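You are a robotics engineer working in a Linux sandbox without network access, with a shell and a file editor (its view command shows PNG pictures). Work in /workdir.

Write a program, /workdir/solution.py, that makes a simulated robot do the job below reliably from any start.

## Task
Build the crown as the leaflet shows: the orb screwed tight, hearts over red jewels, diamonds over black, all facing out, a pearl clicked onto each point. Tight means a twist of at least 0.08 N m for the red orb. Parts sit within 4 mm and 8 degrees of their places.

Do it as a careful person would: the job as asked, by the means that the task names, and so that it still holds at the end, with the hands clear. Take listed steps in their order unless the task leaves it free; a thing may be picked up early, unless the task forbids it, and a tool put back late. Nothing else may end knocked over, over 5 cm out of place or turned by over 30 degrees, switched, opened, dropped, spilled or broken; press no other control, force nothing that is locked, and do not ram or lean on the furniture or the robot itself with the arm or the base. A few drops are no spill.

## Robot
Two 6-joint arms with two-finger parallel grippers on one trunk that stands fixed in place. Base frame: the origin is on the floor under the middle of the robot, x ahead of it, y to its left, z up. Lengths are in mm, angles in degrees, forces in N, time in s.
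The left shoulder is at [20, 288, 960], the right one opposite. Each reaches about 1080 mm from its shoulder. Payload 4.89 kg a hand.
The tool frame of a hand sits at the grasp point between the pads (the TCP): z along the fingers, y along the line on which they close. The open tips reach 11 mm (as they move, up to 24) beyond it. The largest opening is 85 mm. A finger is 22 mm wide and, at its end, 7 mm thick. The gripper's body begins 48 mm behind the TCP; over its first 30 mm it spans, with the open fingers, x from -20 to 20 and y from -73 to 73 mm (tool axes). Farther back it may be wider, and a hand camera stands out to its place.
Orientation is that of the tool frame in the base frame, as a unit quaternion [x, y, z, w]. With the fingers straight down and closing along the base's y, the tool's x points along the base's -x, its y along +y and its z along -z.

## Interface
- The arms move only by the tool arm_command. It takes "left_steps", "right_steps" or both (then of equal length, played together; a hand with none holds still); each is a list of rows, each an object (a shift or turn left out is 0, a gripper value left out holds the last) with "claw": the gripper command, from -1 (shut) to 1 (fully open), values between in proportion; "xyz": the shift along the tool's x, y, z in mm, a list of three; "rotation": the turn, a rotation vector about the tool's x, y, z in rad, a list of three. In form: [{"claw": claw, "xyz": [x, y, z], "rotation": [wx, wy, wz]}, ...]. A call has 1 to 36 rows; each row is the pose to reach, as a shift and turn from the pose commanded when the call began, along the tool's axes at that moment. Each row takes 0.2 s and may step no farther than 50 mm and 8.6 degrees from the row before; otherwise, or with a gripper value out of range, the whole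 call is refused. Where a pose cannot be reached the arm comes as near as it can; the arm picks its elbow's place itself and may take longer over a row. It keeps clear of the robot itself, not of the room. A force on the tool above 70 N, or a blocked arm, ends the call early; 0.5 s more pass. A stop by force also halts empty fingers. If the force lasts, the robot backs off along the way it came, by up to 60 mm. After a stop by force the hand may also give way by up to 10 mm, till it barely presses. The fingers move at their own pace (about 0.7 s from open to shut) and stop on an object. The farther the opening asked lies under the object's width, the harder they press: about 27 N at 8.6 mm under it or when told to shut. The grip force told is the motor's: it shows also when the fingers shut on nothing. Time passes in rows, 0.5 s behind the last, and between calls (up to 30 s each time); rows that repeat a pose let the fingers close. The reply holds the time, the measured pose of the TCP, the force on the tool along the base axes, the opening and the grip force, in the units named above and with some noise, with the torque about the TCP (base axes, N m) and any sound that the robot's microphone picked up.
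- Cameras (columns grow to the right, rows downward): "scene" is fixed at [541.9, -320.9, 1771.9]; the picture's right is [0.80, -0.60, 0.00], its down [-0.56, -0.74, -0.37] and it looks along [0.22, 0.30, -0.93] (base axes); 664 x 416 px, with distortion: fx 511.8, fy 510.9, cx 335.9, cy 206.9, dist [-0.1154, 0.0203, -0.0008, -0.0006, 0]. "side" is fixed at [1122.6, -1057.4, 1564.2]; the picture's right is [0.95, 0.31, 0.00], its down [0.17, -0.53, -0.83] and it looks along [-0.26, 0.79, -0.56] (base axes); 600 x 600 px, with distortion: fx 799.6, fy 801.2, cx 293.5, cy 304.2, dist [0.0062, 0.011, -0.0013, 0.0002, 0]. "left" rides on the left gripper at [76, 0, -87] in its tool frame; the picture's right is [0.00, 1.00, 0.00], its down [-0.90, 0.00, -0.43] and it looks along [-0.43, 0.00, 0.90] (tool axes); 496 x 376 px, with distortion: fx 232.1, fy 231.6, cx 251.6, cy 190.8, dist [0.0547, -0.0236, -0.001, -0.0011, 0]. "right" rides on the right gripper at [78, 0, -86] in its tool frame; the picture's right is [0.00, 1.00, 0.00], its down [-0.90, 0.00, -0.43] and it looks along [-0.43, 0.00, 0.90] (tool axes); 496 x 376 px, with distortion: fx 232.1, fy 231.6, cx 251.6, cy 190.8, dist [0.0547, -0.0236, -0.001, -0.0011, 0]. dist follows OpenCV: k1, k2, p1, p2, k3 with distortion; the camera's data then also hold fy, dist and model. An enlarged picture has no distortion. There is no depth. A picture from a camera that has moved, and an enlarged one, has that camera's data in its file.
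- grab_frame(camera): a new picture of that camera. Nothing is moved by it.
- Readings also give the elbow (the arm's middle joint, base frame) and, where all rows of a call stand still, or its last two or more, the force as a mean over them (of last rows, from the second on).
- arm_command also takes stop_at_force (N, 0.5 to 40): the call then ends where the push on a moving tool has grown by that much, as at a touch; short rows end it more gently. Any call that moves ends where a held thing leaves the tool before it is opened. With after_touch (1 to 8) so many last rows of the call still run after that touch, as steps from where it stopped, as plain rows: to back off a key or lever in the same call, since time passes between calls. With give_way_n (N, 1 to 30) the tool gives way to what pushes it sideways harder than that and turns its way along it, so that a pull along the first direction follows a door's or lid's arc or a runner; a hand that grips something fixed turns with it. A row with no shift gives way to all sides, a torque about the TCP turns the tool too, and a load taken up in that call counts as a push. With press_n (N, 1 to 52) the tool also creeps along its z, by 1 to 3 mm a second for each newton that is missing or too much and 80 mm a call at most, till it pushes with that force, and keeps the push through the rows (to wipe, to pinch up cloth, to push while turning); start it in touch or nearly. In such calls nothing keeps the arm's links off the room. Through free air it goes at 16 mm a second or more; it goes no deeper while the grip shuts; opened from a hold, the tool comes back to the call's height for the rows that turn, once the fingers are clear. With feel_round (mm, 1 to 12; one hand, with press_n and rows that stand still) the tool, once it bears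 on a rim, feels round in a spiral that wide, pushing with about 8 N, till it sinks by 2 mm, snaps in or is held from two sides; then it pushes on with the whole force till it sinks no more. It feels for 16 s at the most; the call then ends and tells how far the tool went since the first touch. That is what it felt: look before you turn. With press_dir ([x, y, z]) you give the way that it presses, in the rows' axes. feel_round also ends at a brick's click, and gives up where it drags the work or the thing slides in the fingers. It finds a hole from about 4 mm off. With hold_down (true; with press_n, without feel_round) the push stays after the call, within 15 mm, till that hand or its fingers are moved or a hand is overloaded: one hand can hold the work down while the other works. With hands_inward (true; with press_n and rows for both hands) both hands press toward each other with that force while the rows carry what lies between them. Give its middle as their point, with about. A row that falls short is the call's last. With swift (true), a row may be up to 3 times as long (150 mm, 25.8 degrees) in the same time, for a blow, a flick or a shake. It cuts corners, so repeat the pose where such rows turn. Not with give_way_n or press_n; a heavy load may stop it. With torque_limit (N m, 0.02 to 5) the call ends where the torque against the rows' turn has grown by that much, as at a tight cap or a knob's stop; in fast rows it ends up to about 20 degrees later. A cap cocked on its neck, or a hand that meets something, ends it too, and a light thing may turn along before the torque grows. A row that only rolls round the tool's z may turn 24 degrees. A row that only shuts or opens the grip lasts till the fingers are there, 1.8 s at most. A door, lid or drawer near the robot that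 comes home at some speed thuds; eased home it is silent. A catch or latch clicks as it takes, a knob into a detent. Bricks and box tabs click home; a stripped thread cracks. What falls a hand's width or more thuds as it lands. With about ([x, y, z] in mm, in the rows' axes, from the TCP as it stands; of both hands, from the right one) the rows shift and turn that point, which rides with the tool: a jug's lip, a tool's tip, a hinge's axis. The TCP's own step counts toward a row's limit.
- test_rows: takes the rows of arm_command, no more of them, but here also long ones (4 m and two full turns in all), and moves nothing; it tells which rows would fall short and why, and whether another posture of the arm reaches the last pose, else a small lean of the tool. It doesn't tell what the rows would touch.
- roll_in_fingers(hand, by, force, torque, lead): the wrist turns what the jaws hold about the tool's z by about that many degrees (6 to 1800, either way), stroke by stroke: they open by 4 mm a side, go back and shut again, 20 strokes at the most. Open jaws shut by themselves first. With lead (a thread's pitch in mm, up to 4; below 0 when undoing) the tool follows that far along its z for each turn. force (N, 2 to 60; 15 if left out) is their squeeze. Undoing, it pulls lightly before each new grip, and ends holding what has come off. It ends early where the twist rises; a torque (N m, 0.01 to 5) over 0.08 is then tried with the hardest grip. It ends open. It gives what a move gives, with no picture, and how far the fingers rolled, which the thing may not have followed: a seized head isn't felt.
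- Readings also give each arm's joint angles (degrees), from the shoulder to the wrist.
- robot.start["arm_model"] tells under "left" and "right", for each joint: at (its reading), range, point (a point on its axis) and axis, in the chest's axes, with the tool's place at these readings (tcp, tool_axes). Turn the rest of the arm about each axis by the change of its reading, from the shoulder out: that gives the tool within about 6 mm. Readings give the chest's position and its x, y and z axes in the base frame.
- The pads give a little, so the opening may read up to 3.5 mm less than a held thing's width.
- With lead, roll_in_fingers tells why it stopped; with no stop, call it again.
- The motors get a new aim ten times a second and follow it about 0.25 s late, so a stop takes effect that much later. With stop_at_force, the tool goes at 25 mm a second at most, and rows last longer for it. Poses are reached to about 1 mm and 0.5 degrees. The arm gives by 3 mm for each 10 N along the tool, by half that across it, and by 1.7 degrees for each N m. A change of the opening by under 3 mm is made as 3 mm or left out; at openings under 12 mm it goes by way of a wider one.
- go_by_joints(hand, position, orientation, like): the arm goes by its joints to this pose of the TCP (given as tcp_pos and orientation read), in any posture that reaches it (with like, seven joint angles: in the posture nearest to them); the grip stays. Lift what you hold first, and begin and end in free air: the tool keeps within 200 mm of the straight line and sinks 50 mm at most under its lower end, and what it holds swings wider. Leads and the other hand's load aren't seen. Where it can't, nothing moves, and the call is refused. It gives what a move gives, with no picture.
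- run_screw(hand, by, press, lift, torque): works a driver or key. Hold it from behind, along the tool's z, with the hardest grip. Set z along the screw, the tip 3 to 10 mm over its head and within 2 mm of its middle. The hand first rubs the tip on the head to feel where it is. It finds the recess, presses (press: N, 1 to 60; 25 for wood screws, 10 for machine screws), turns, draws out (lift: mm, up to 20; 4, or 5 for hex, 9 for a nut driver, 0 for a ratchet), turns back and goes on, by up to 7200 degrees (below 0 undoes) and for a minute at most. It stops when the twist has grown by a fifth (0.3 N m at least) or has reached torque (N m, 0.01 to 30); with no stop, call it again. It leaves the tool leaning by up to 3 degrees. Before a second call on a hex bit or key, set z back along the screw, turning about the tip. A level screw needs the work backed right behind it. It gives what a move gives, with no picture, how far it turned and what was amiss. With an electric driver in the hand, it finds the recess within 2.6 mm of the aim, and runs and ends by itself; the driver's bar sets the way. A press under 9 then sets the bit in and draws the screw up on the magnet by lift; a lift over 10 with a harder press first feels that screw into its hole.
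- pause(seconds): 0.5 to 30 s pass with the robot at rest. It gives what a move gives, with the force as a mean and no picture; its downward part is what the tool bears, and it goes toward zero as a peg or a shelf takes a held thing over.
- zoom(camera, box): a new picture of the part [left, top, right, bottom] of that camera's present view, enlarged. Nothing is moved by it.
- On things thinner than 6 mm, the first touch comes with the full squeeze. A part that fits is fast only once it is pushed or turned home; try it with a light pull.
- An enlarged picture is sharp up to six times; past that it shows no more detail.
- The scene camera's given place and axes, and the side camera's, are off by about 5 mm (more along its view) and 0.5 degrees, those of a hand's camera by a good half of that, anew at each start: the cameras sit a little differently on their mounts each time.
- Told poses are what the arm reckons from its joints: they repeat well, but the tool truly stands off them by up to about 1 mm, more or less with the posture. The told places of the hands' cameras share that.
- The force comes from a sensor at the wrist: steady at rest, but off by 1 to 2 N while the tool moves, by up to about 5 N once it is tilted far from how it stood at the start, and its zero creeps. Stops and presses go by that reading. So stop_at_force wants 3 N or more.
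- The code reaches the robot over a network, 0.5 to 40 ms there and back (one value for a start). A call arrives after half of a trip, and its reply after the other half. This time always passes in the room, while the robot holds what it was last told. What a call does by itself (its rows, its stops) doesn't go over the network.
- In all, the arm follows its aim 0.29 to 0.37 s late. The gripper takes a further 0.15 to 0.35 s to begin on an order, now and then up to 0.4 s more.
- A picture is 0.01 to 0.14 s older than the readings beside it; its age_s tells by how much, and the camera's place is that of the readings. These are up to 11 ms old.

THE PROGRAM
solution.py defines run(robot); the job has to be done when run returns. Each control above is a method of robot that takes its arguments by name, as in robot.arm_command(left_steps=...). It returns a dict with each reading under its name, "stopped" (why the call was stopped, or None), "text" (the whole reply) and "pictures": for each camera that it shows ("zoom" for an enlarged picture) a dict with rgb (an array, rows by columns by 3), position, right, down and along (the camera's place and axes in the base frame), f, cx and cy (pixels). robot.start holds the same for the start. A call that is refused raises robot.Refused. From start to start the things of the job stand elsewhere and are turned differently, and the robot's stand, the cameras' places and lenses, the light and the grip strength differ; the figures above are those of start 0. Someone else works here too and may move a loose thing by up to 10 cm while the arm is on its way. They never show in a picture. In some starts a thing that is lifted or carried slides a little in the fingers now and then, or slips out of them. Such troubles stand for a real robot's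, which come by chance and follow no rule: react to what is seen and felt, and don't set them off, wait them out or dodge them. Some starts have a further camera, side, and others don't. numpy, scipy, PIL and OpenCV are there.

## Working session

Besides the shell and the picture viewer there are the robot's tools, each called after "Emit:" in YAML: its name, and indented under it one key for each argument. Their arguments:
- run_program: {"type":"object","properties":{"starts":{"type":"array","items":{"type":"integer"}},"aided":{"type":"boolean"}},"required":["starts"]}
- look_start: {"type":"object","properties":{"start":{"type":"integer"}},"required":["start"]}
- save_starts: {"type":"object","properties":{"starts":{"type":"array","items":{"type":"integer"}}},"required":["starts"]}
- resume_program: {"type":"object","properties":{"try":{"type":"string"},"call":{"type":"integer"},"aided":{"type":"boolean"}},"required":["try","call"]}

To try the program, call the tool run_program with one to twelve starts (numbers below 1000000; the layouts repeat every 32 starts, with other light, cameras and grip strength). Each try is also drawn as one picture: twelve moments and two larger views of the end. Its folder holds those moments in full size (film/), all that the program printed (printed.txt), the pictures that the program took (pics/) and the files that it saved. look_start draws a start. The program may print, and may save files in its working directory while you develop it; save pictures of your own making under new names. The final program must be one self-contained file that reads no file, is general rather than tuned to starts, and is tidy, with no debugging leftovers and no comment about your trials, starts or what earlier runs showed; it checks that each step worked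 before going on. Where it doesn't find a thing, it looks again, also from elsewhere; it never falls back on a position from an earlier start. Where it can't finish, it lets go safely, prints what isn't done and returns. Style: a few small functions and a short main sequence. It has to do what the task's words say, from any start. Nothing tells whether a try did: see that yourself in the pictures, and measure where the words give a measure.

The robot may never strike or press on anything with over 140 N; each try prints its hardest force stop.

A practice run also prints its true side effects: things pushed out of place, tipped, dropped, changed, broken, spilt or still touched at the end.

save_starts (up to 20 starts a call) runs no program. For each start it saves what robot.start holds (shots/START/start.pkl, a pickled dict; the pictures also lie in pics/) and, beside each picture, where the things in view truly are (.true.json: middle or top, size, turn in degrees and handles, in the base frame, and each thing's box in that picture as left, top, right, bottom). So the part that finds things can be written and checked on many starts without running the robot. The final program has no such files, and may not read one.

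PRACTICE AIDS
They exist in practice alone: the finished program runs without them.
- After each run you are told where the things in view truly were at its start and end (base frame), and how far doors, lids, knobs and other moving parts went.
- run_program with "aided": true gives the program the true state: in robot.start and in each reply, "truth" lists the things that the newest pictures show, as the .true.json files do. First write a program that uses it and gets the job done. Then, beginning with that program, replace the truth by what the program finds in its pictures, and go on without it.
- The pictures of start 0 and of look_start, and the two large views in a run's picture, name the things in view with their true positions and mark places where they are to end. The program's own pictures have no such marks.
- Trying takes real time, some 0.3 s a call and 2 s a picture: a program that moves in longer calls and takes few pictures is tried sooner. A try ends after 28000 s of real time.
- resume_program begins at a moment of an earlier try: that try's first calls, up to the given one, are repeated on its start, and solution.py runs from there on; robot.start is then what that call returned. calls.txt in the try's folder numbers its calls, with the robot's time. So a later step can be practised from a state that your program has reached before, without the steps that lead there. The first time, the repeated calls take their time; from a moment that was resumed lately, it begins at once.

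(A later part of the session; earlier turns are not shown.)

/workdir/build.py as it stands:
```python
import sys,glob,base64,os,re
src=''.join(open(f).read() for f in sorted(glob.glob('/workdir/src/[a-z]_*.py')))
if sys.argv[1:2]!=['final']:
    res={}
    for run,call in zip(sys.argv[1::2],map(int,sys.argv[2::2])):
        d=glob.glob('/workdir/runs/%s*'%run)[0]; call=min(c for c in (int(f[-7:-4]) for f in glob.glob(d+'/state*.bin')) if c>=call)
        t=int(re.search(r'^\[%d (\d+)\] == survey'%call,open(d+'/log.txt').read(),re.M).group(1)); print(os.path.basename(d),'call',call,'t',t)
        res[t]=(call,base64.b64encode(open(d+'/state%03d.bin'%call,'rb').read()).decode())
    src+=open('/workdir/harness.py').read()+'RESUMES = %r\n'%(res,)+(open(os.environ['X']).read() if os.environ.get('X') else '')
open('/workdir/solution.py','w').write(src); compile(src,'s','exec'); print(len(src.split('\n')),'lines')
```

Emit:
run_program:
  starts: [1024,1025,1026,1027,1028,1029,1030,1031,1032,1033,1034,1035]
  aided: false

```text
start 1024: the program ran to its end; ended at 1084 s after 410 calls; force stops 0; side effects: none; picture: runs/032_start1024/film.png
truly, at the start (base frame, mm): crown band middle [860.0, -39.0, 776.0], turned 49.0 degrees; tall heart point middle [708.0, 69.0, 799.0], turned -50.0 degrees; short diamond point middle [868.0, -245.0, 788.0], turned -45.0 degrees; tall heart point middle [816.0, 159.0, 799.0], turned -50.0 degrees; short diamond point middle [762.0, 114.0, 788.0], turned -50.0 degrees; tall heart point middle [966.0, -146.0, 799.0], turned -45.0 degrees; short diamond point middle [917.0, -196.0, 788.0], turned -45.0 degrees; pearl middle [556.0, 216.0, 750.0], turned -114.0 degrees; pearl middle [903.0, -314.0,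 750.0], turned 83.0 degrees; pearl middle [603.0, 122.0, 750.0], turned -49.0 degrees; pearl middle [945.0, -259.0, 750.0], turned -121.0 degrees; pearl middle [659.0, -129.0, 750.0], turned -48.0 degrees; pearl middle [869.0, -354.0, 750.0], turned 3.0 degrees; red orb middle [698.0, -167.0, 754.0], turned -100.0 degrees; slotted block middle [762.0, 114.0, 753.0], turned -50.0 degrees
truly, at the end (base frame, mm): crown band middle [863.0, -39.0, 776.0], turned -128.0 degrees; tall heart point middle [934.0, -11.0, 818.0], turned 112.0 degrees; short diamond point middle [792.0, -68.0, 807.0], turned -68.0 degrees; tall heart point middle [852.0, -115.0, 818.0], turned -8.0 degrees; short diamond point middle [874.0, 37.0, 807.0], turned 172.0 degrees; tall heart point middle [803.0, 8.0, 818.0], turned -128.0 degrees; short diamond point middle [923.0, -87.0, 807.0], turned 52.0 degrees; pearl middle [803.0, 8.0, 874.0], turned -136.0 degrees; pearl middle [923.0, -87.0, 852.0], turned 106.0 degrees; pearl middle [934.0, -11.0, 874.0], turned -168.0 degrees; pearl middle [874.0, 37.0, 852.0], turned -57.0 degrees; pearl middle [792.0, -68.0, 852.0], turned -49.0 degrees; pearl middle [852.0, -115.0, 874.0], turned 26.0 degrees; red orb middle [863.0, -39.0, 823.0], turned 20.0 degrees
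Trouble: the left hand was stopped: stopped in row 6 (left hand): the held thing left the tool; the commanded pose is now the measured one
The crown is built.

start 1025: the program ran to its end; ended at 1193 s after 466 calls; force stops 0; side effects: none; picture: runs/032_start1025/film.png
truly, at the start (base frame, mm): crown band middle [796.0, -54.0, 776.0], turned 123.0 degrees; tall heart point middle [748.0, 140.0, 799.0], turned -90.0 degrees; short diamond point middle [755.0, -276.0, 788.0], turned -86.0 degrees; tall heart point middle [888.0, 140.0, 799.0], turned -90.0 degrees; short diamond point middle [818.0, 140.0, 788.0], turned -90.0 degrees; tall heart point middle [895.0, -266.0, 799.0], turned -86.0 degrees; short diamond point middle [825.0, -271.0, 788.0], turned -86.0 degrees; pearl middle [929.0, 269.0, 750.0], turned -126.0 degrees; pearl middle [727.0, -349.0, 750.0], turned -100.0 degrees; pearl middle [951.0, 78.0, 750.0], turned -118.0 degrees; pearl middle [808.0, -480.0, 750.0], turned -83.0 degrees; pearl middle [698.0, 240.0, 750.0], turned 62.0 degrees; pearl middle [863.0, -369.0, 750.0], turned 79.0 degrees; red orb middle [752.0, 219.0, 754.0], turned -178.0 degrees; rib section middle [688.0, -571.0, 754.0], turned -82.0 degrees; slotted block middle [825.0, -271.0, 753.0], turned -86.0 degrees
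truly, at the end (base frame, mm): crown band middle [797.0, -53.0, 776.0], turned 74.0 degrees; tall heart point middle [779.0, 21.0, 818.0], turned -166.0 degrees; short diamond point middle [852.0, 0.0, 807.0], turned 134.0 degrees; tall heart point middle [742.0, -106.0, 818.0], turned -46.0 degrees; short diamond point middle [815.0, -128.0, 807.0], turned 14.0 degrees; tall heart point middle [871.0, -75.0, 818.0], turned 74.0 degrees; short diamond point middle [723.0, -32.0, 807.0], turned -106.0 degrees; pearl middle [871.0, -75.0, 874.0], turned 4.0 degrees; pearl middle [742.0, -106.0, 874.0], turned -36.0 degrees; pearl middle [852.0, 0.0, 852.0], turned -135.0 degrees; pearl middle [815.0, -128.0, 852.0], turned -61.0 degrees; pearl middle [723.0, -32.0, 852.0], turned 45.0 degrees; pearl middle [779.0, 21.0, 874.0], turned 117.0 degrees; red orb middle [797.0, -53.0, 823.0], turned 81.0 degrees
Trouble: the left hand was stopped: stopped in row 5 (left hand): the held thing left the tool; the commanded pose is now the measured one
The crown is built.

start 1026: the program ran to its end; ended at 1300 s after 488 calls; force stops 0; side effects: none; picture: runs/032_start1026/film.png
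truly, at the start (base frame, mm): crown band middle [809.0, -77.0, 776.0], turned -178.0 degrees; tall heart point middle [755.0, 149.0, 799.0], turned -69.0 degrees; short diamond point middle [746.0, -244.0, 788.0], turned -91.0 degrees; tall heart point middle [886.0, 199.0, 799.0], turned -69.0 degrees; short diamond point middle [820.0, 174.0, 788.0], turned -69.0 degrees; tall heart point middle [886.0, -246.0, 799.0], turned -91.0 degrees; short diamond point middle [816.0, -245.0, 788.0], turned -91.0 degrees; pearl middle [1036.0, 9.0, 750.0], turned 51.0 degrees; pearl middle [656.0, -131.0, 750.0], turned 144.0 degrees; pearl middle [1009.0, 191.0, 750.0], turned -159.0 degrees; pearl middle [655.0, -194.0, 750.0], turned 20.0 degrees; pearl middle [809.0, 71.0, 750.0], turned 77.0 degrees; pearl middle [785.0, -310.0, 750.0], turned 34.0 degrees; red orb middle [668.0, 4.0, 754.0], turned 151.0 degrees; rib section middle [688.0, -571.0, 754.0], turned -82.0 degrees; belly section middle [803.0, -570.0, 754.0], turned -78.0 degrees
truly, at the end (base frame, mm): crown band middle [810.0, -78.0, 776.0], turned -29.0 degrees; tall heart point middle [886.0, -76.0, 818.0], turned 91.0 degrees; short diamond point middle [733.0, -80.0, 807.0], turned -89.0 degrees; tall heart point middle [773.0, -145.0, 818.0], turned -29.0 degrees; short diamond point middle [846.0, -11.0, 807.0], turned 151.0 degrees; tall heart point middle [770.0, -12.0, 818.0], turned -149.0 degrees; short diamond point middle [850.0, -143.0, 807.0], turned 31.0 degrees; pearl middle [886.0, -76.0, 874.0], turned 29.0 degrees; pearl middle [733.0, -80.0, 852.0], turned 144.0 degrees; pearl middle [850.0, -143.0, 852.0], turned 120.0 degrees; pearl middle [773.0, -145.0, 874.0], turned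 25.0 degrees; pearl middle [846.0, -11.0, 852.0], turned 77.0 degrees; pearl middle [770.0, -12.0, 874.0], turned 134.0 degrees; red orb middle [810.0, -78.0, 823.0], turned 17.0 degrees
Trouble: the left hand was stopped: stopped in row 7 (left hand): the held thing left the tool; the commanded pose is now the measured one
Trouble: the left hand was stopped: stopped in row 4 (left hand): the held thing left the tool; the commanded pose is now the measured one
The crown is built.

start 1027: the program ran to its end; ended at 893 s after 359 calls; force stops 0; side effects: none; picture: runs/032_start1027/film.png
truly, at the start (base frame, mm): crown band middle [734.0, 4.0, 776.0], turned 162.0 degrees; tall heart point middle [729.0, 201.0, 799.0], turned -86.0 degrees; short diamond point middle [708.0, -166.0, 788.0], turned -97.0 degrees; tall heart point middle [869.0, 210.0, 799.0], turned -86.0 degrees; short diamond point middle [799.0, 206.0, 788.0], turned -86.0 degrees; tall heart point middle [847.0, -184.0, 799.0], turned -97.0 degrees; short diamond point middle [777.0, -175.0, 788.0], turned -97.0 degrees; pearl middle [848.0, 336.0, 750.0], turned 122.0 degrees; pearl middle [812.0, -364.0, 750.0], turned 85.0 degrees; pearl middle [650.0, 233.0, 750.0], turned -12.0 degrees; pearl middle [899.0, 44.0, 750.0], turned -33.0 degrees; pearl middle [751.0, 384.0, 750.0], turned 17.0 degrees; pearl middle [665.0, -331.0, 750.0], turned 151.0 degrees; red orb middle [951.0, -294.0, 754.0], turned 20.0 degrees; slotted block middle [777.0, -175.0, 753.0], turned -97.0 degrees; rib section middle [688.0, -521.0, 754.0], turned -82.0 degrees
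truly, at the end (base frame, mm): crown band middle [737.0, 3.0, 776.0], turned 140.0 degrees; tall heart point middle [662.0, 17.0, 818.0], turned -100.0 degrees; short diamond point middle [812.0, -10.0, 807.0], turned 80.0 degrees; tall heart point middle [763.0, -69.0, 818.0], turned 20.0 degrees; short diamond point middle [687.0, -55.0, 807.0], turned -40.0 degrees; tall heart point middle [786.0, 62.0, 818.0], turned 140.0 degrees; short diamond point middle [711.0, 75.0, 807.0], turned -160.0 degrees; pearl middle [763.0, -69.0, 874.0], turned 93.0 degrees; pearl middle [687.0, -55.0, 852.0], turned 120.0 degrees; pearl middle [786.0, 62.0, 874.0], turned -22.0 degrees; pearl middle [812.0, -10.0, 852.0], turned -44.0 degrees; pearl middle [711.0, 75.0, 852.0], turned -9.0 degrees; pearl middle [662.0, 17.0, 874.0], turned -177.0 degrees; red orb middle [737.0, 3.0, 823.0], turned -170.0 degrees
The crown is built.

start 1028: the program ran to its end; ended at 1642 s after 555 calls; force stops 0; side effects: crown orb on the floor; picture: runs/032_start1028/film.png
truly, at the start (base frame, mm): crown band middle [857.0, -76.0, 776.0], turned 2.0 degrees; tall heart point middle [762.0, 167.0, 799.0], turned -94.0 degrees; short diamond point middle [798.0, -240.0, 788.0], turned -90.0 degrees; tall heart point middle [902.0, 158.0, 799.0], turned -94.0 degrees; short diamond point middle [832.0, 162.0, 788.0], turned -94.0 degrees; tall heart point middle [938.0, -240.0, 799.0], turned -90.0 degrees; short diamond point middle [868.0, -240.0, 788.0], turned -90.0 degrees; pearl middle [717.0, 248.0, 750.0], turned -135.0 degrees; pearl middle [984.0, -358.0, 750.0], turned -122.0 degrees; pearl middle [936.0, 233.0, 750.0], turned 16.0 degrees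; pearl middle [968.0, -436.0, 750.0], turned 148.0 degrees; pearl middle [1073.0, 242.0, 750.0], turned -150.0 degrees; pearl middle [864.0, -338.0, 750.0], turned 110.0 degrees; red orb middle [778.0, -417.0, 754.0], turned -20.0 degrees; slotted block middle [868.0, -240.0, 753.0], turned -90.0 degrees
truly, at the end (base frame, mm): crown band middle [857.0, -76.0, 776.0], turned 2.0 degrees; tall heart point middle [762.0, 167.0, 799.0], turned -94.0 degrees; short diamond point middle [798.0, -240.0, 788.0], turned -90.0 degrees; tall heart point middle [902.0, 158.0, 799.0], turned -94.0 degrees; short diamond point middle [832.0, 162.0, 788.0], turned -94.0 degrees; tall heart point middle [938.0, -240.0, 799.0], turned -90.0 degrees; short diamond point middle [868.0, -240.0, 788.0], turned -90.0 degrees; pearl middle [717.0, 248.0, 750.0], turned -135.0 degrees; pearl middle [984.0, -358.0, 750.0], turned -122.0 degrees; pearl middle [936.0, 233.0, 750.0], turned 16.0 degrees; pearl middle [968.0, -436.0, 750.0], turned 148.0 degrees; pearl middle [1073.0, 242.0, 750.0], turned -150.0 degrees; pearl middle [864.0, -338.0, 750.0], turned 110.0 degrees; red orb middle [769.0, -164.0, 14.0], turned -61.0 degrees
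Trouble: the right hand was stopped: stopped in row 11 (right hand): the held thing left the tool; the commanded pose is now the measured one
Trouble: no orb is to be seen
Trouble: no orb is to be seen
Trouble: no orb is to be seen
Trouble: no orb is to be seen
Trouble: no orb is to be seen
Trouble: no orb is to be seen
Trouble: no orb is to be seen
Trouble: no orb is to be seen
Trouble: no orb is to be seen
Trouble: no orb is to be seen
Trouble: no orb is to be seen
Trouble: no orb is to be seen
Not done: orb, screw, heart, heart, heart, diamond, diamond, diamond, pearl, pearl, pearl, pearl, pearl, pearl

start 1029: the program ran to its end; ended at 1030 s after 400 calls; force stops 0; side effects: none; picture: runs/032_start1029/film.png
truly, at the start (base frame, mm): crown band middle [769.0, -62.0, 776.0], turned -33.0 degrees; tall heart point middle [599.0, 19.0, 799.0], turned -33.0 degrees; short diamond point middle [881.0, -228.0, 788.0], turned -44.0 degrees; tall heart point middle [675.0, 136.0, 799.0], turned -33.0 degrees; short diamond point middle [637.0, 77.0, 788.0], turned -33.0 degrees; tall heart point middle [979.0, -128.0, 799.0], turned -44.0 degrees; short diamond point middle [930.0, -178.0, 788.0], turned -44.0 degrees; pearl middle [372.0, 47.0, 750.0], turned 140.0 degrees; pearl middle [547.0, -215.0, 750.0], turned 135.0 degrees; pearl middle [546.0, 127.0, 750.0], turned 69.0 degrees; pearl middle [803.0, -238.0, 750.0], turned -26.0 degrees; pearl middle [468.0, -22.0, 750.0], turned 170.0 degrees; pearl middle [1068.0, -321.0, 750.0], turned 30.0 degrees; red orb middle [558.0, -94.0, 754.0], turned 175.0 degrees; slotted block middle [637.0, 77.0, 753.0], turned -33.0 degrees; leaflet middle [920.0, 178.0, 873.0], turned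 -47.0 degrees
truly, at the end (base frame, mm): crown band middle [775.0, -61.0, 776.0], turned 168.0 degrees; tall heart point middle [832.0, -112.0, 818.0], turned 48.0 degrees; short diamond point middle [759.0, -136.0, 807.0], turned -12.0 degrees; tall heart point middle [702.0, -85.0, 818.0], turned -72.0 degrees; short diamond point middle [847.0, -37.0, 807.0], turned 108.0 degrees; tall heart point middle [790.0, 14.0, 818.0], turned 168.0 degrees; short diamond point middle [717.0, -10.0, 807.0], turned -132.0 degrees; pearl middle [759.0, -136.0, 852.0], turned 111.0 degrees; pearl middle [847.0, -37.0, 852.0], turned 33.0 degrees; pearl middle [790.0, 14.0, 874.0], turned -54.0 degrees; pearl middle [702.0, -85.0, 874.0], turned -126.0 degrees; pearl middle [717.0, -10.0, 852.0], turned 49.0 degrees; pearl middle [832.0, -112.0, 874.0], turned -70.0 degrees; red orb middle [775.0, -61.0, 823.0], turned 34.0 degrees
Trouble: the left hand was stopped: stopped in row 6 (left hand): the held thing left the tool; the commanded pose is now the measured one
Trouble: the left hand was stopped: out of reach
The crown is built.

start 1030: the program ran to its end; ended at 989 s after 391 calls; force stops 0; side effects: none; picture: runs/032_start1030/film.png
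truly, at the start (base frame, mm): crown band middle [868.0, 30.0, 776.0], turned -98.0 degrees; tall heart point middle [770.0, 204.0, 799.0], turned -95.0 degrees; short diamond point middle [788.0, -194.0, 788.0], turned -91.0 degrees; tall heart point middle [910.0, 193.0, 799.0], turned -95.0 degrees; short diamond point middle [840.0, 199.0, 788.0], turned -95.0 degrees; tall heart point middle [928.0, -198.0, 799.0], turned -91.0 degrees; short diamond point middle [858.0, -196.0, 788.0], turned -91.0 degrees; pearl middle [1025.0, 267.0, 750.0], turned -91.0 degrees; pearl middle [719.0, -177.0, 750.0], turned -179.0 degrees; pearl middle [673.0, 215.0, 750.0], turned 137.0 degrees; pearl middle [776.0, -384.0, 750.0], turned 8.0 degrees; pearl middle [718.0, 17.0, 750.0], turned 178.0 degrees; pearl middle [699.0, -102.0, 750.0], turned 116.0 degrees; red orb middle [875.0, -105.0, 754.0], turned 0.0 degrees; rib section middle [688.0, -521.0, 754.0], turned -82.0 degrees; slotted block middle [840.0, 199.0, 753.0], turned -95.0 degrees
truly, at the end (base frame, mm): crown band middle [870.0, 31.0, 776.0], turned -7.0 degrees; tall heart point middle [860.0, -45.0, 818.0], turned -7.0 degrees; short diamond point middle [879.0, 107.0, 807.0], turned 173.0 degrees; tall heart point middle [940.0, 61.0, 818.0], turned 113.0 degrees; short diamond point middle [799.0, 1.0, 807.0], turned -67.0 degrees; tall heart point middle [809.0, 77.0, 818.0], turned -127.0 degrees; short diamond point middle [931.0, -16.0, 807.0], turned 53.0 degrees; pearl middle [940.0, 61.0, 874.0], turned -107.0 degrees; pearl middle [799.0, 1.0, 852.0], turned -160.0 degrees; pearl middle [809.0, 77.0, 874.0], turned 119.0 degrees; pearl middle [931.0, -16.0, 852.0], turned 51.0 degrees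; pearl middle [879.0, 107.0, 852.0], turned 180.0 degrees; pearl middle [860.0, -45.0, 874.0], turned 123.0 degrees; red orb middle [870.0, 31.0, 823.0], turned -39.0 degrees
The crown is built.

start 1031: the program ran to its end; ended at 1006 s after 396 calls; force stops 0; side effects: none; picture: runs/032_start1031/film.png
truly, at the start (base frame, mm): crown band middle [783.0, -73.0, 776.0], turned 71.0 degrees; tall heart point middle [760.0, 98.0, 799.0], turned -91.0 degrees; short diamond point middle [743.0, -296.0, 788.0], turned -85.0 degrees; tall heart point middle [900.0, 96.0, 799.0], turned -91.0 degrees; short diamond point middle [830.0, 97.0, 788.0], turned -91.0 degrees; tall heart point middle [882.0, -283.0, 799.0], turned -85.0 degrees; short diamond point middle [812.0, -289.0, 788.0], turned -85.0 degrees; pearl middle [1009.0, 207.0, 750.0], turned 105.0 degrees; pearl middle [960.0, -320.0, 750.0], turned 122.0 degrees; pearl middle [894.0, 257.0, 750.0], turned -69.0 degrees; pearl middle [1008.0, -23.0, 750.0], turned 177.0 degrees; pearl middle [718.0, 200.0, 750.0], turned 138.0 degrees; pearl middle [877.0, -397.0, 750.0], turned -14.0 degrees; red orb middle [664.0, 206.0, 754.0], turned 29.0 degrees; slotted block middle [830.0, 97.0, 753.0], turned -91.0 degrees; slotted block middle [812.0, -289.0, 753.0], turned -85.0 degrees
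truly, at the end (base frame, mm): crown band middle [789.0, -73.0, 776.0], turned -19.0 degrees; tall heart point middle [864.0, -58.0, 818.0], turned 101.0 degrees; short diamond point middle [714.0, -88.0, 807.0], turned -79.0 degrees; tall heart point middle [764.0, -146.0, 818.0], turned -19.0 degrees; short diamond point middle [814.0, -1.0, 807.0], turned 161.0 degrees; tall heart point middle [738.0, -16.0, 818.0], turned -139.0 degrees; short diamond point middle [840.0, -131.0, 807.0], turned 41.0 degrees; pearl middle [864.0, -58.0, 874.0], turned 53.0 degrees; pearl middle [764.0, -146.0, 874.0], turned 92.0 degrees; pearl middle [814.0, -1.0, 852.0], turned -138.0 degrees; pearl middle [840.0, -131.0, 852.0], turned -158.0 degrees; pearl middle [738.0, -16.0, 874.0], turned 90.0 degrees; pearl middle [714.0, -88.0, 852.0], turned -29.0 degrees; red orb middle [789.0, -73.0, 823.0], turned 47.0 degrees
Trouble: the band is not where it was expected
The crown is built.

start 1032: the program ran to its end; ended at 1205 s after 464 calls; force stops 0; side effects: none; picture: runs/032_start1032/film.png
truly, at the start (base frame, mm): crown band middle [819.0, 54.0, 776.0], turned -7.0 degrees; tall heart point middle [743.0, 275.0, 799.0], turned -100.0 degrees; short diamond point middle [756.0, -132.0, 788.0], turned -91.0 degrees; tall heart point middle [881.0, 250.0, 799.0], turned -100.0 degrees; short diamond point middle [812.0, 262.0, 788.0], turned -100.0 degrees; tall heart point middle [896.0, -135.0, 799.0], turned -91.0 degrees; short diamond point middle [826.0, -134.0, 788.0], turned -91.0 degrees; pearl middle [653.0, 112.0, 750.0], turned -68.0 degrees; pearl middle [634.0, -56.0, 750.0], turned -165.0 degrees; pearl middle [716.0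, 357.0, 750.0], turned -89.0 degrees; pearl middle [986.0, -106.0, 750.0], turned -127.0 degrees; pearl middle [911.0, 445.0, 750.0], turned 147.0 degrees; pearl middle [816.0, -270.0, 750.0], turned 34.0 degrees; red orb middle [641.0, 4.0, 754.0], turned -146.0 degrees; slotted block middle [826.0, -134.0, 753.0], turned -91.0 degrees; rib section middle [688.0, -471.0, 754.0], turned -82.0 degrees
truly, at the end (base frame, mm): crown band middle [822.0, 53.0, 776.0], turned -166.0 degrees; tall heart point middle [895.0, 32.0, 818.0], turned 74.0 degrees; short diamond point middle [877.0, 106.0, 807.0], turned 134.0 degrees; tall heart point middle [767.0, 0.0, 818.0], turned -46.0 degrees; short diamond point middle [748.0, 74.0, 807.0], turned -106.0 degrees; tall heart point middle [804.0, 127.0, 818.0], turned -166.0 degrees; short diamond point middle [840.0, -22.0, 807.0], turned 14.0 degrees; pearl middle [804.0, 127.0, 874.0], turned -64.0 degrees; pearl middle [767.0, 0.0, 874.0], turned -176.0 degrees; pearl middle [748.0, 74.0, 852.0], turned -104.0 degrees; pearl middle [895.0, 32.0, 874.0], turned -104.0 degrees; pearl middle [877.0, 106.0, 852.0], turned 110.0 degrees; pearl middle [840.0, -22.0, 852.0], turned 57.0 degrees; red orb middle [822.0, 53.0, 823.0], turned 41.0 degrees
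Trouble: the right hand was stopped: stopped in row 6 (right hand): the held thing left the tool; the commanded pose is now the measured one
The crown is built.

start 1033: the program ran to its end; ended at 1466 s after 561 calls; force stops 0; side effects: none; picture: runs/032_start1033/film.png
truly, at the start (base frame, mm): crown band middle [913.0, 133.0, 776.0], turned 175.0 degrees; tall heart point middle [783.0, 297.0, 799.0], turned -90.0 degrees; short diamond point middle [776.0, -114.0, 788.0], turned -84.0 degrees; tall heart point middle [923.0, 297.0, 799.0], turned -90.0 degrees; short diamond point middle [853.0, 297.0, 788.0], turned -90.0 degrees; tall heart point middle [915.0, -98.0, 799.0], turned -84.0 degrees; short diamond point middle [845.0, -106.0, 788.0], turned -84.0 degrees; pearl middle [787.0, 201.0, 750.0], turned 159.0 degrees; pearl middle [884.0, -19.0, 750.0], turned 25.0 degrees; pearl middle [840.0, 393.0, 750.0], turned -135.0 degrees; pearl middle [676.0, -157.0, 750.0], turned -68.0 degrees; pearl middle [772.0, 437.0, 750.0], turned -69.0 degrees; pearl middle [974.0, -225.0, 750.0], turned -137.0 degrees; red orb middle [718.0, 113.0, 754.0], turned -89.0 degrees; slotted block middle [853.0, 297.0, 753.0], turned -90.0 degrees; slotted block middle [845.0, -106.0, 753.0], turned -84.0 degrees
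truly, at the end (base frame, mm): crown band middle [912.0, 136.0, 776.0], turned -160.0 degrees; tall heart point middle [863.0, 78.0, 818.0], turned -40.0 degrees; short diamond point middle [962.0, 195.0, 807.0], turned 140.0 degrees; tall heart point middle [988.0, 123.0, 818.0], turned 80.0 degrees; short diamond point middle [837.0, 150.0, 807.0], turned -100.0 degrees; tall heart point middle [886.0, 208.0, 818.0], turned -160.0 degrees; short diamond point middle [938.0, 64.0, 807.0], turned 20.0 degrees; pearl middle [886.0, 208.0, 874.0], turned 145.0 degrees; pearl middle [962.0, 195.0, 852.0], turned 34.0 degrees; pearl middle [988.0, 123.0, 874.0], turned 148.0 degrees; pearl middle [863.0, 78.0, 874.0], turned -34.0 degrees; pearl middle [837.0, 150.0, 852.0], turned -97.0 degrees; pearl middle [938.0, 64.0, 852.0], turned -110.0 degrees; red orb middle [912.0, 136.0, 823.0], turned -173.0 degrees
Trouble: the orb is not where it was expected
Trouble: the left hand was stopped: stopped in row 6 (left hand): the held thing left the tool; the commanded pose is now the measured one
Trouble: the left hand was stopped: stopped in row 7 (left hand): the held thing left the tool; the commanded pose is now the measured one
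The crown is built.

start 1034: the program ran to its end; ended at 935 s after 372 calls; force stops 0; side effects: none; picture: runs/032_start1034/film.png
truly, at the start (base frame, mm): crown band middle [793.0, 13.0, 776.0], turned 96.0 degrees; tall heart point middle [750.0, 196.0, 799.0], turned -89.0 degrees; short diamond point middle [766.0, -153.0, 788.0], turned -90.0 degrees; tall heart point middle [890.0, 198.0, 799.0], turned -89.0 degrees; short diamond point middle [820.0, 197.0, 788.0], turned -89.0 degrees; tall heart point middle [906.0, -153.0, 799.0], turned -90.0 degrees; short diamond point middle [836.0, -153.0, 788.0], turned -90.0 degrees; pearl middle [642.0, 327.0, 750.0], turned 112.0 degrees; pearl middle [790.0, -252.0, 750.0], turned 142.0 degrees; pearl middle [842.0, 383.0, 750.0], turned 79.0 degrees; pearl middle [995.0, -110.0, 750.0], turned 8.0 degrees; pearl middle [861.0, 288.0, 750.0], turned 38.0 degrees; pearl middle [930.0, -225.0, 750.0], turned 127.0 degrees; red orb middle [693.0, -236.0, 754.0], turned 164.0 degrees; slotted block middle [820.0, 197.0, 753.0], turned -89.0 degrees; rib section middle [688.0, -521.0, 754.0], turned -82.0 degrees
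truly, at the end (base frame, mm): crown band middle [796.0, 13.0, 776.0], turned 47.0 degrees; tall heart point middle [852.0, -39.0, 818.0], turned 47.0 degrees; short diamond point middle [869.0, 35.0, 807.0], turned 107.0 degrees; tall heart point middle [813.0, 88.0, 818.0], turned 167.0 degrees; short diamond point middle [740.0, 65.0, 807.0], turned -133.0 degrees; tall heart point middle [722.0, -9.0, 818.0], turned -73.0 degrees; short diamond point middle [779.0, -61.0, 807.0], turned -13.0 degrees; pearl middle [722.0, -9.0, 874.0], turned 88.0 degrees; pearl middle [779.0, -61.0, 852.0], turned 159.0 degrees; pearl middle [740.0, 65.0, 852.0], turned 57.0 degrees; pearl middle [869.0, 35.0, 852.0], turned 45.0 degrees; pearl middle [813.0, 88.0, 874.0], turned 15.0 degrees; pearl middle [852.0, -39.0, 874.0], turned 130.0 degrees; red orb middle [796.0, 13.0, 823.0], turned 159.0 degrees
Trouble: the orb is not where it was expected
The crown is built.

start 1035: the program ran to its end; ended at 845 s after 334 calls; force stops 0; side effects: none; picture: runs/032_start1035/film.png
truly, at the start (base frame, mm): crown band middle [778.0, -95.0, 776.0], turned 41.0 degrees; tall heart point middle [582.0, -9.0, 799.0], turned -32.0 degrees; short diamond point middle [752.0, -371.0, 788.0], turned -56.0 degrees; tall heart point middle [656.0, 110.0, 799.0], turned -32.0 degrees; short diamond point middle [619.0, 51.0, 788.0], turned -32.0 degrees; tall heart point middle [867.0, -292.0, 799.0], turned -56.0 degrees; short diamond point middle [809.0, -332.0, 788.0], turned -56.0 degrees; pearl middle [610.0, -179.0, 750.0], turned -41.0 degrees; pearl middle [971.0, -446.0, 750.0], turned -153.0 degrees; pearl middle [622.0, 212.0, 750.0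], turned -101.0 degrees; pearl middle [1052.0, -355.0, 750.0], turned -123.0 degrees; pearl middle [676.0, -177.0, 750.0], turned 67.0 degrees; pearl middle [979.0, -94.0, 750.0], turned 94.0 degrees; red orb middle [527.0, -100.0, 754.0], turned 178.0 degrees; slotted block middle [809.0, -332.0, 753.0], turned -56.0 degrees; slotted block middle [619.0, 51.0, 753.0], turned -32.0 degrees
truly, at the end (base frame, mm): crown band middle [779.0, -93.0, 776.0], turned 32.0 degrees; tall heart point middle [703.0, -96.0, 818.0], turned -88.0 degrees; short diamond point middle [856.0, -90.0, 807.0], turned 92.0 degrees; tall heart point middle [815.0, -25.0, 818.0], turned 152.0 degrees; short diamond point middle [738.0, -28.0, 807.0], turned -148.0 degrees; tall heart point middle [820.0, -158.0, 818.0], turned 32.0 degrees; short diamond point middle [744.0, -161.0, 807.0], turned -28.0 degrees; pearl middle [744.0, -161.0, 852.0], turned -38.0 degrees; pearl middle [820.0, -158.0, 874.0], turned -130.0 degrees; pearl middle [738.0, -28.0, 852.0], turned -119.0 degrees; pearl middle [815.0, -25.0, 874.0], turned -101.0 degrees; pearl middle [703.0, -96.0, 874.0], turned 71.0 degrees; pearl middle [856.0, -90.0, 852.0], turned 78.0 degrees; red orb middle [779.0, -93.0, 823.0], turned -138.0 degrees
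Trouble: the right hand was stopped: out of reach
The crown is built.
```

View /workdir/runs/032_start1028/film.png

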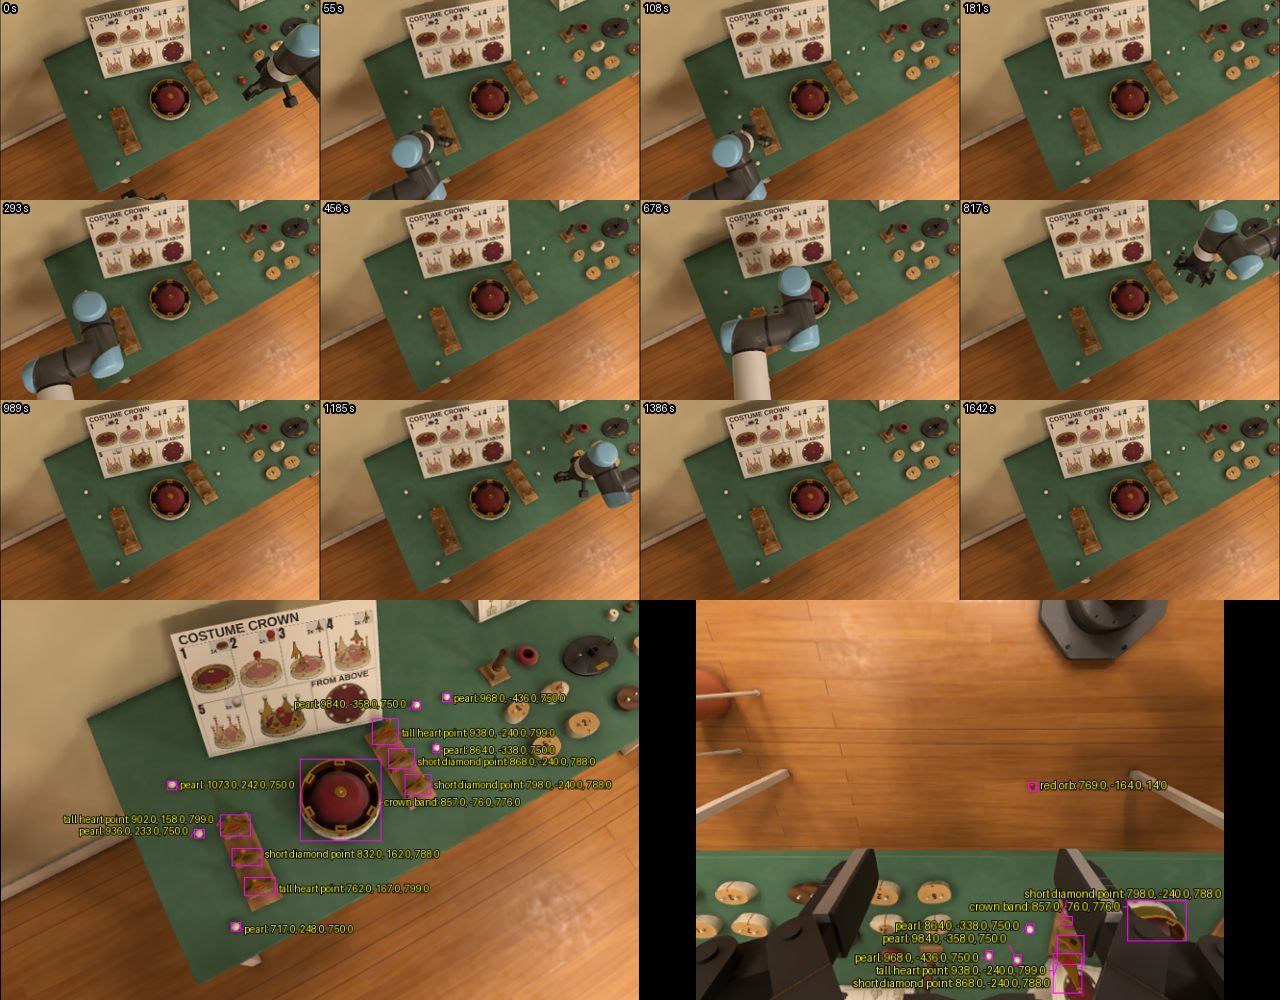

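```bash
cd /workdir; ls runs/032_start1028 runs/032_start1028/pics | head -40; head -50 runs/032_start1028/calls.txt | tr '\n' ';'; grep -l "left the tool" runs/0[12]*/log.txt runs/030*/log.txt | wc -l; ls -d runs/02[0-9]* runs/030* | wc -l
```

```text
runs/032_start1028:
calls.txt
film
film.png
pics
printed.txt
solution.py

runs/032_start1028/pics:
000_left.json
000_left.png
000_right.json
000_right.png
000_scene.json
000_scene.png
000_side.json
000_side.png
004_scene.json
004_scene.png
005_zoom.json
005_zoom.png
006_zoom.json
006_zoom.png
011_zoom.json
011_zoom.png
015_scene.json
015_scene.png
016_scene.json
016_scene.png
020_zoom.json
020_zoom.png
027_zoom.json
027_zoom.png
030_zoom.json
030_zoom.png
032_zoom.json
032_zoom.png
044_scene.json
044_scene.png
048_zoom.json
1 3.7 s arm_command;2 7.5 s arm_command;3 7.5 s grab_frame;4 10.2 s zoom;5 15.2 s zoom;6 25.6 s arm_command;7 27.2 s arm_command;8 27.2 s zoom;9 38.5 s arm_command;10 40.1 s arm_command;11 40.1 s grab_frame;12 47.7 s grab_frame;13 55.1 s arm_command;14 56.0 s arm_command;15 56.1 s zoom;16 62.4 s arm_command;17 63.4 s arm_command;18 68.2 s arm_command;19 69.2 s arm_command;20 69.2 s zoom;21 75.5 s arm_command;22 75.5 s zoom;23 80.0 s arm_command;24 80.0 s zoom;25 82.5 s arm_command;26 85.3 s arm_command;27 87.3 s arm_command;28 89.1 s arm_command;29 92.0 s arm_command;30 93.0 s arm_command;31 96.1 s arm_command;32 100.3 s arm_command;33 100.3 s grab_frame;34 107.7 s arm_command;35 108.7 s arm_command;36 108.7 s zoom;37 115.2 s arm_command;38 116.1 s arm_command;39 122.0 s arm_command;40 122.9 s arm_command;41 122.9 s zoom;42 129.5 s arm_command;43 131.9 s arm_command;44 131.9 s zoom;45 136.8 s arm_command;46 140.8 s arm_command;47 140.8 s zoom;48 144.8 s arm_command;49 144.8 s zoom;50 149.8 s arm_command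;9
56
```

```bash
cd /workdir && for f in $(grep -l "left the tool" runs/0[12]*/log.txt runs/030*/log.txt); do echo $f; grep -B4 "PRINT.*left the tool" $f | grep -E "put_on|take|rearr|lay_down|PRINT" | cut -c1-150; done | head -60; cat runs/032_start1024/pics/020_*.json | head -c 600
```

```text
runs/018_start37/log.txt
[102 278] PRINT Trouble: the left hand was stopped: stopped in row 11 (left hand): the held thing left the tool; the commanded pose is now the measure
runs/020_start38/log.txt
[364 826] put_on diamond [857.9 -44.2 786.2]
[366 835] PRINT Trouble: the right hand was stopped: stopped in row 5 (right hand): the held thing left the tool; the commanded pose is now the measur
runs/020_start55/log.txt
[216 553] put_on diamond [841.7 -62.6 786.3]
[217 555] PRINT Trouble: the right hand was stopped: stopped in row 8 (right hand): the held thing left the tool; the commanded pose is now the measur
runs/021_start106/log.txt
[302 674] put_on pearl [839.5 -53.  854. ]
[303 676] PRINT Trouble: the right hand was stopped: stopped in row 10 (right hand): the held thing left the tool; the commanded pose is now the measu
runs/021_start115/log.txt
[346 805] put_on pearl [947.5  14.6 874.6]
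[347 806] PRINT Trouble: the right hand was stopped: stopped in row 4 (right hand): the held thing left the tool; the commanded pose is now the measur
runs/026_start140/log.txt
[174 450] take -0.21 right heart at [949.9 -81.3 743.9] tilt 45 roll -152 -> [700. -30. 743.] tilt 47 roll -5
[181 470] PRINT Trouble: the right hand was stopped: stopped in row 6 (right hand): the held thing left the tool; the commanded pose is now the measur
[226 599] put_on heart [726.   18.3 786.9]
[228 606] PRINT Trouble: the right hand was stopped: stopped in row 10 (right hand): the held thing left the tool; the commanded pose is now the measu
[244 649] take -0.41 right heart at [716.5 -29.8 744.6] tilt 45 roll 31 -> [ 698.2 -100.3  743. ] tilt 44 roll 93
[250 666] PRINT Trouble: the right hand was stopped: stopped in row 1 (right hand): the held thing left the tool; the commanded pose is now the measur
[338 912] PRINT Trouble: the right hand was stopped: stopped in row 1 (right hand): the held thing left the tool; the commanded pose is now the measur
[400 1088] take -0.52 right heart at [732.7 -21.4 746.4] tilt 20 roll 31 -> [ 698.2 -100.3  743. ] tilt 23 roll 67
[407 1106] PRINT Trouble: the right hand was stopped: stopped in row 4 (right hand): the held thing left the tool; the commanded pose is now the measu
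runs/028_start133/log.txt
runs/029_start151/log.txt
[288 655] take -0.06 right heart at [850.3  34.8 787.1] tilt 30 roll -154 -> [887.7 -92.4 786.3] tilt 30 roll 152
[296 677] PRINT Trouble: the right hand was stopped: stopped in row 4 (right hand): the held thing left the tool; the commanded pose is now the measur
runs/030_start181/log.txt
[32 89] lay_down 
[33 92] PRINT Trouble: the right hand was stopped: stopped in row 9 (right hand): the held thing left the tool; the commanded pose is now the measured
{"position": [758.5, -216.6, 961.6], "right": [-0.1555, 0.9878, 0.0003], "down": [0.6981, 0.1096, 0.7076], "along": [0.6989, 0.1102, -0.7066], "f": 352.0, "cx": 273.8, "cy": 238.9, "age_s": 0.035}
```

```bash
cd /workdir && python3 build.py
```

```text
1769 lines
```

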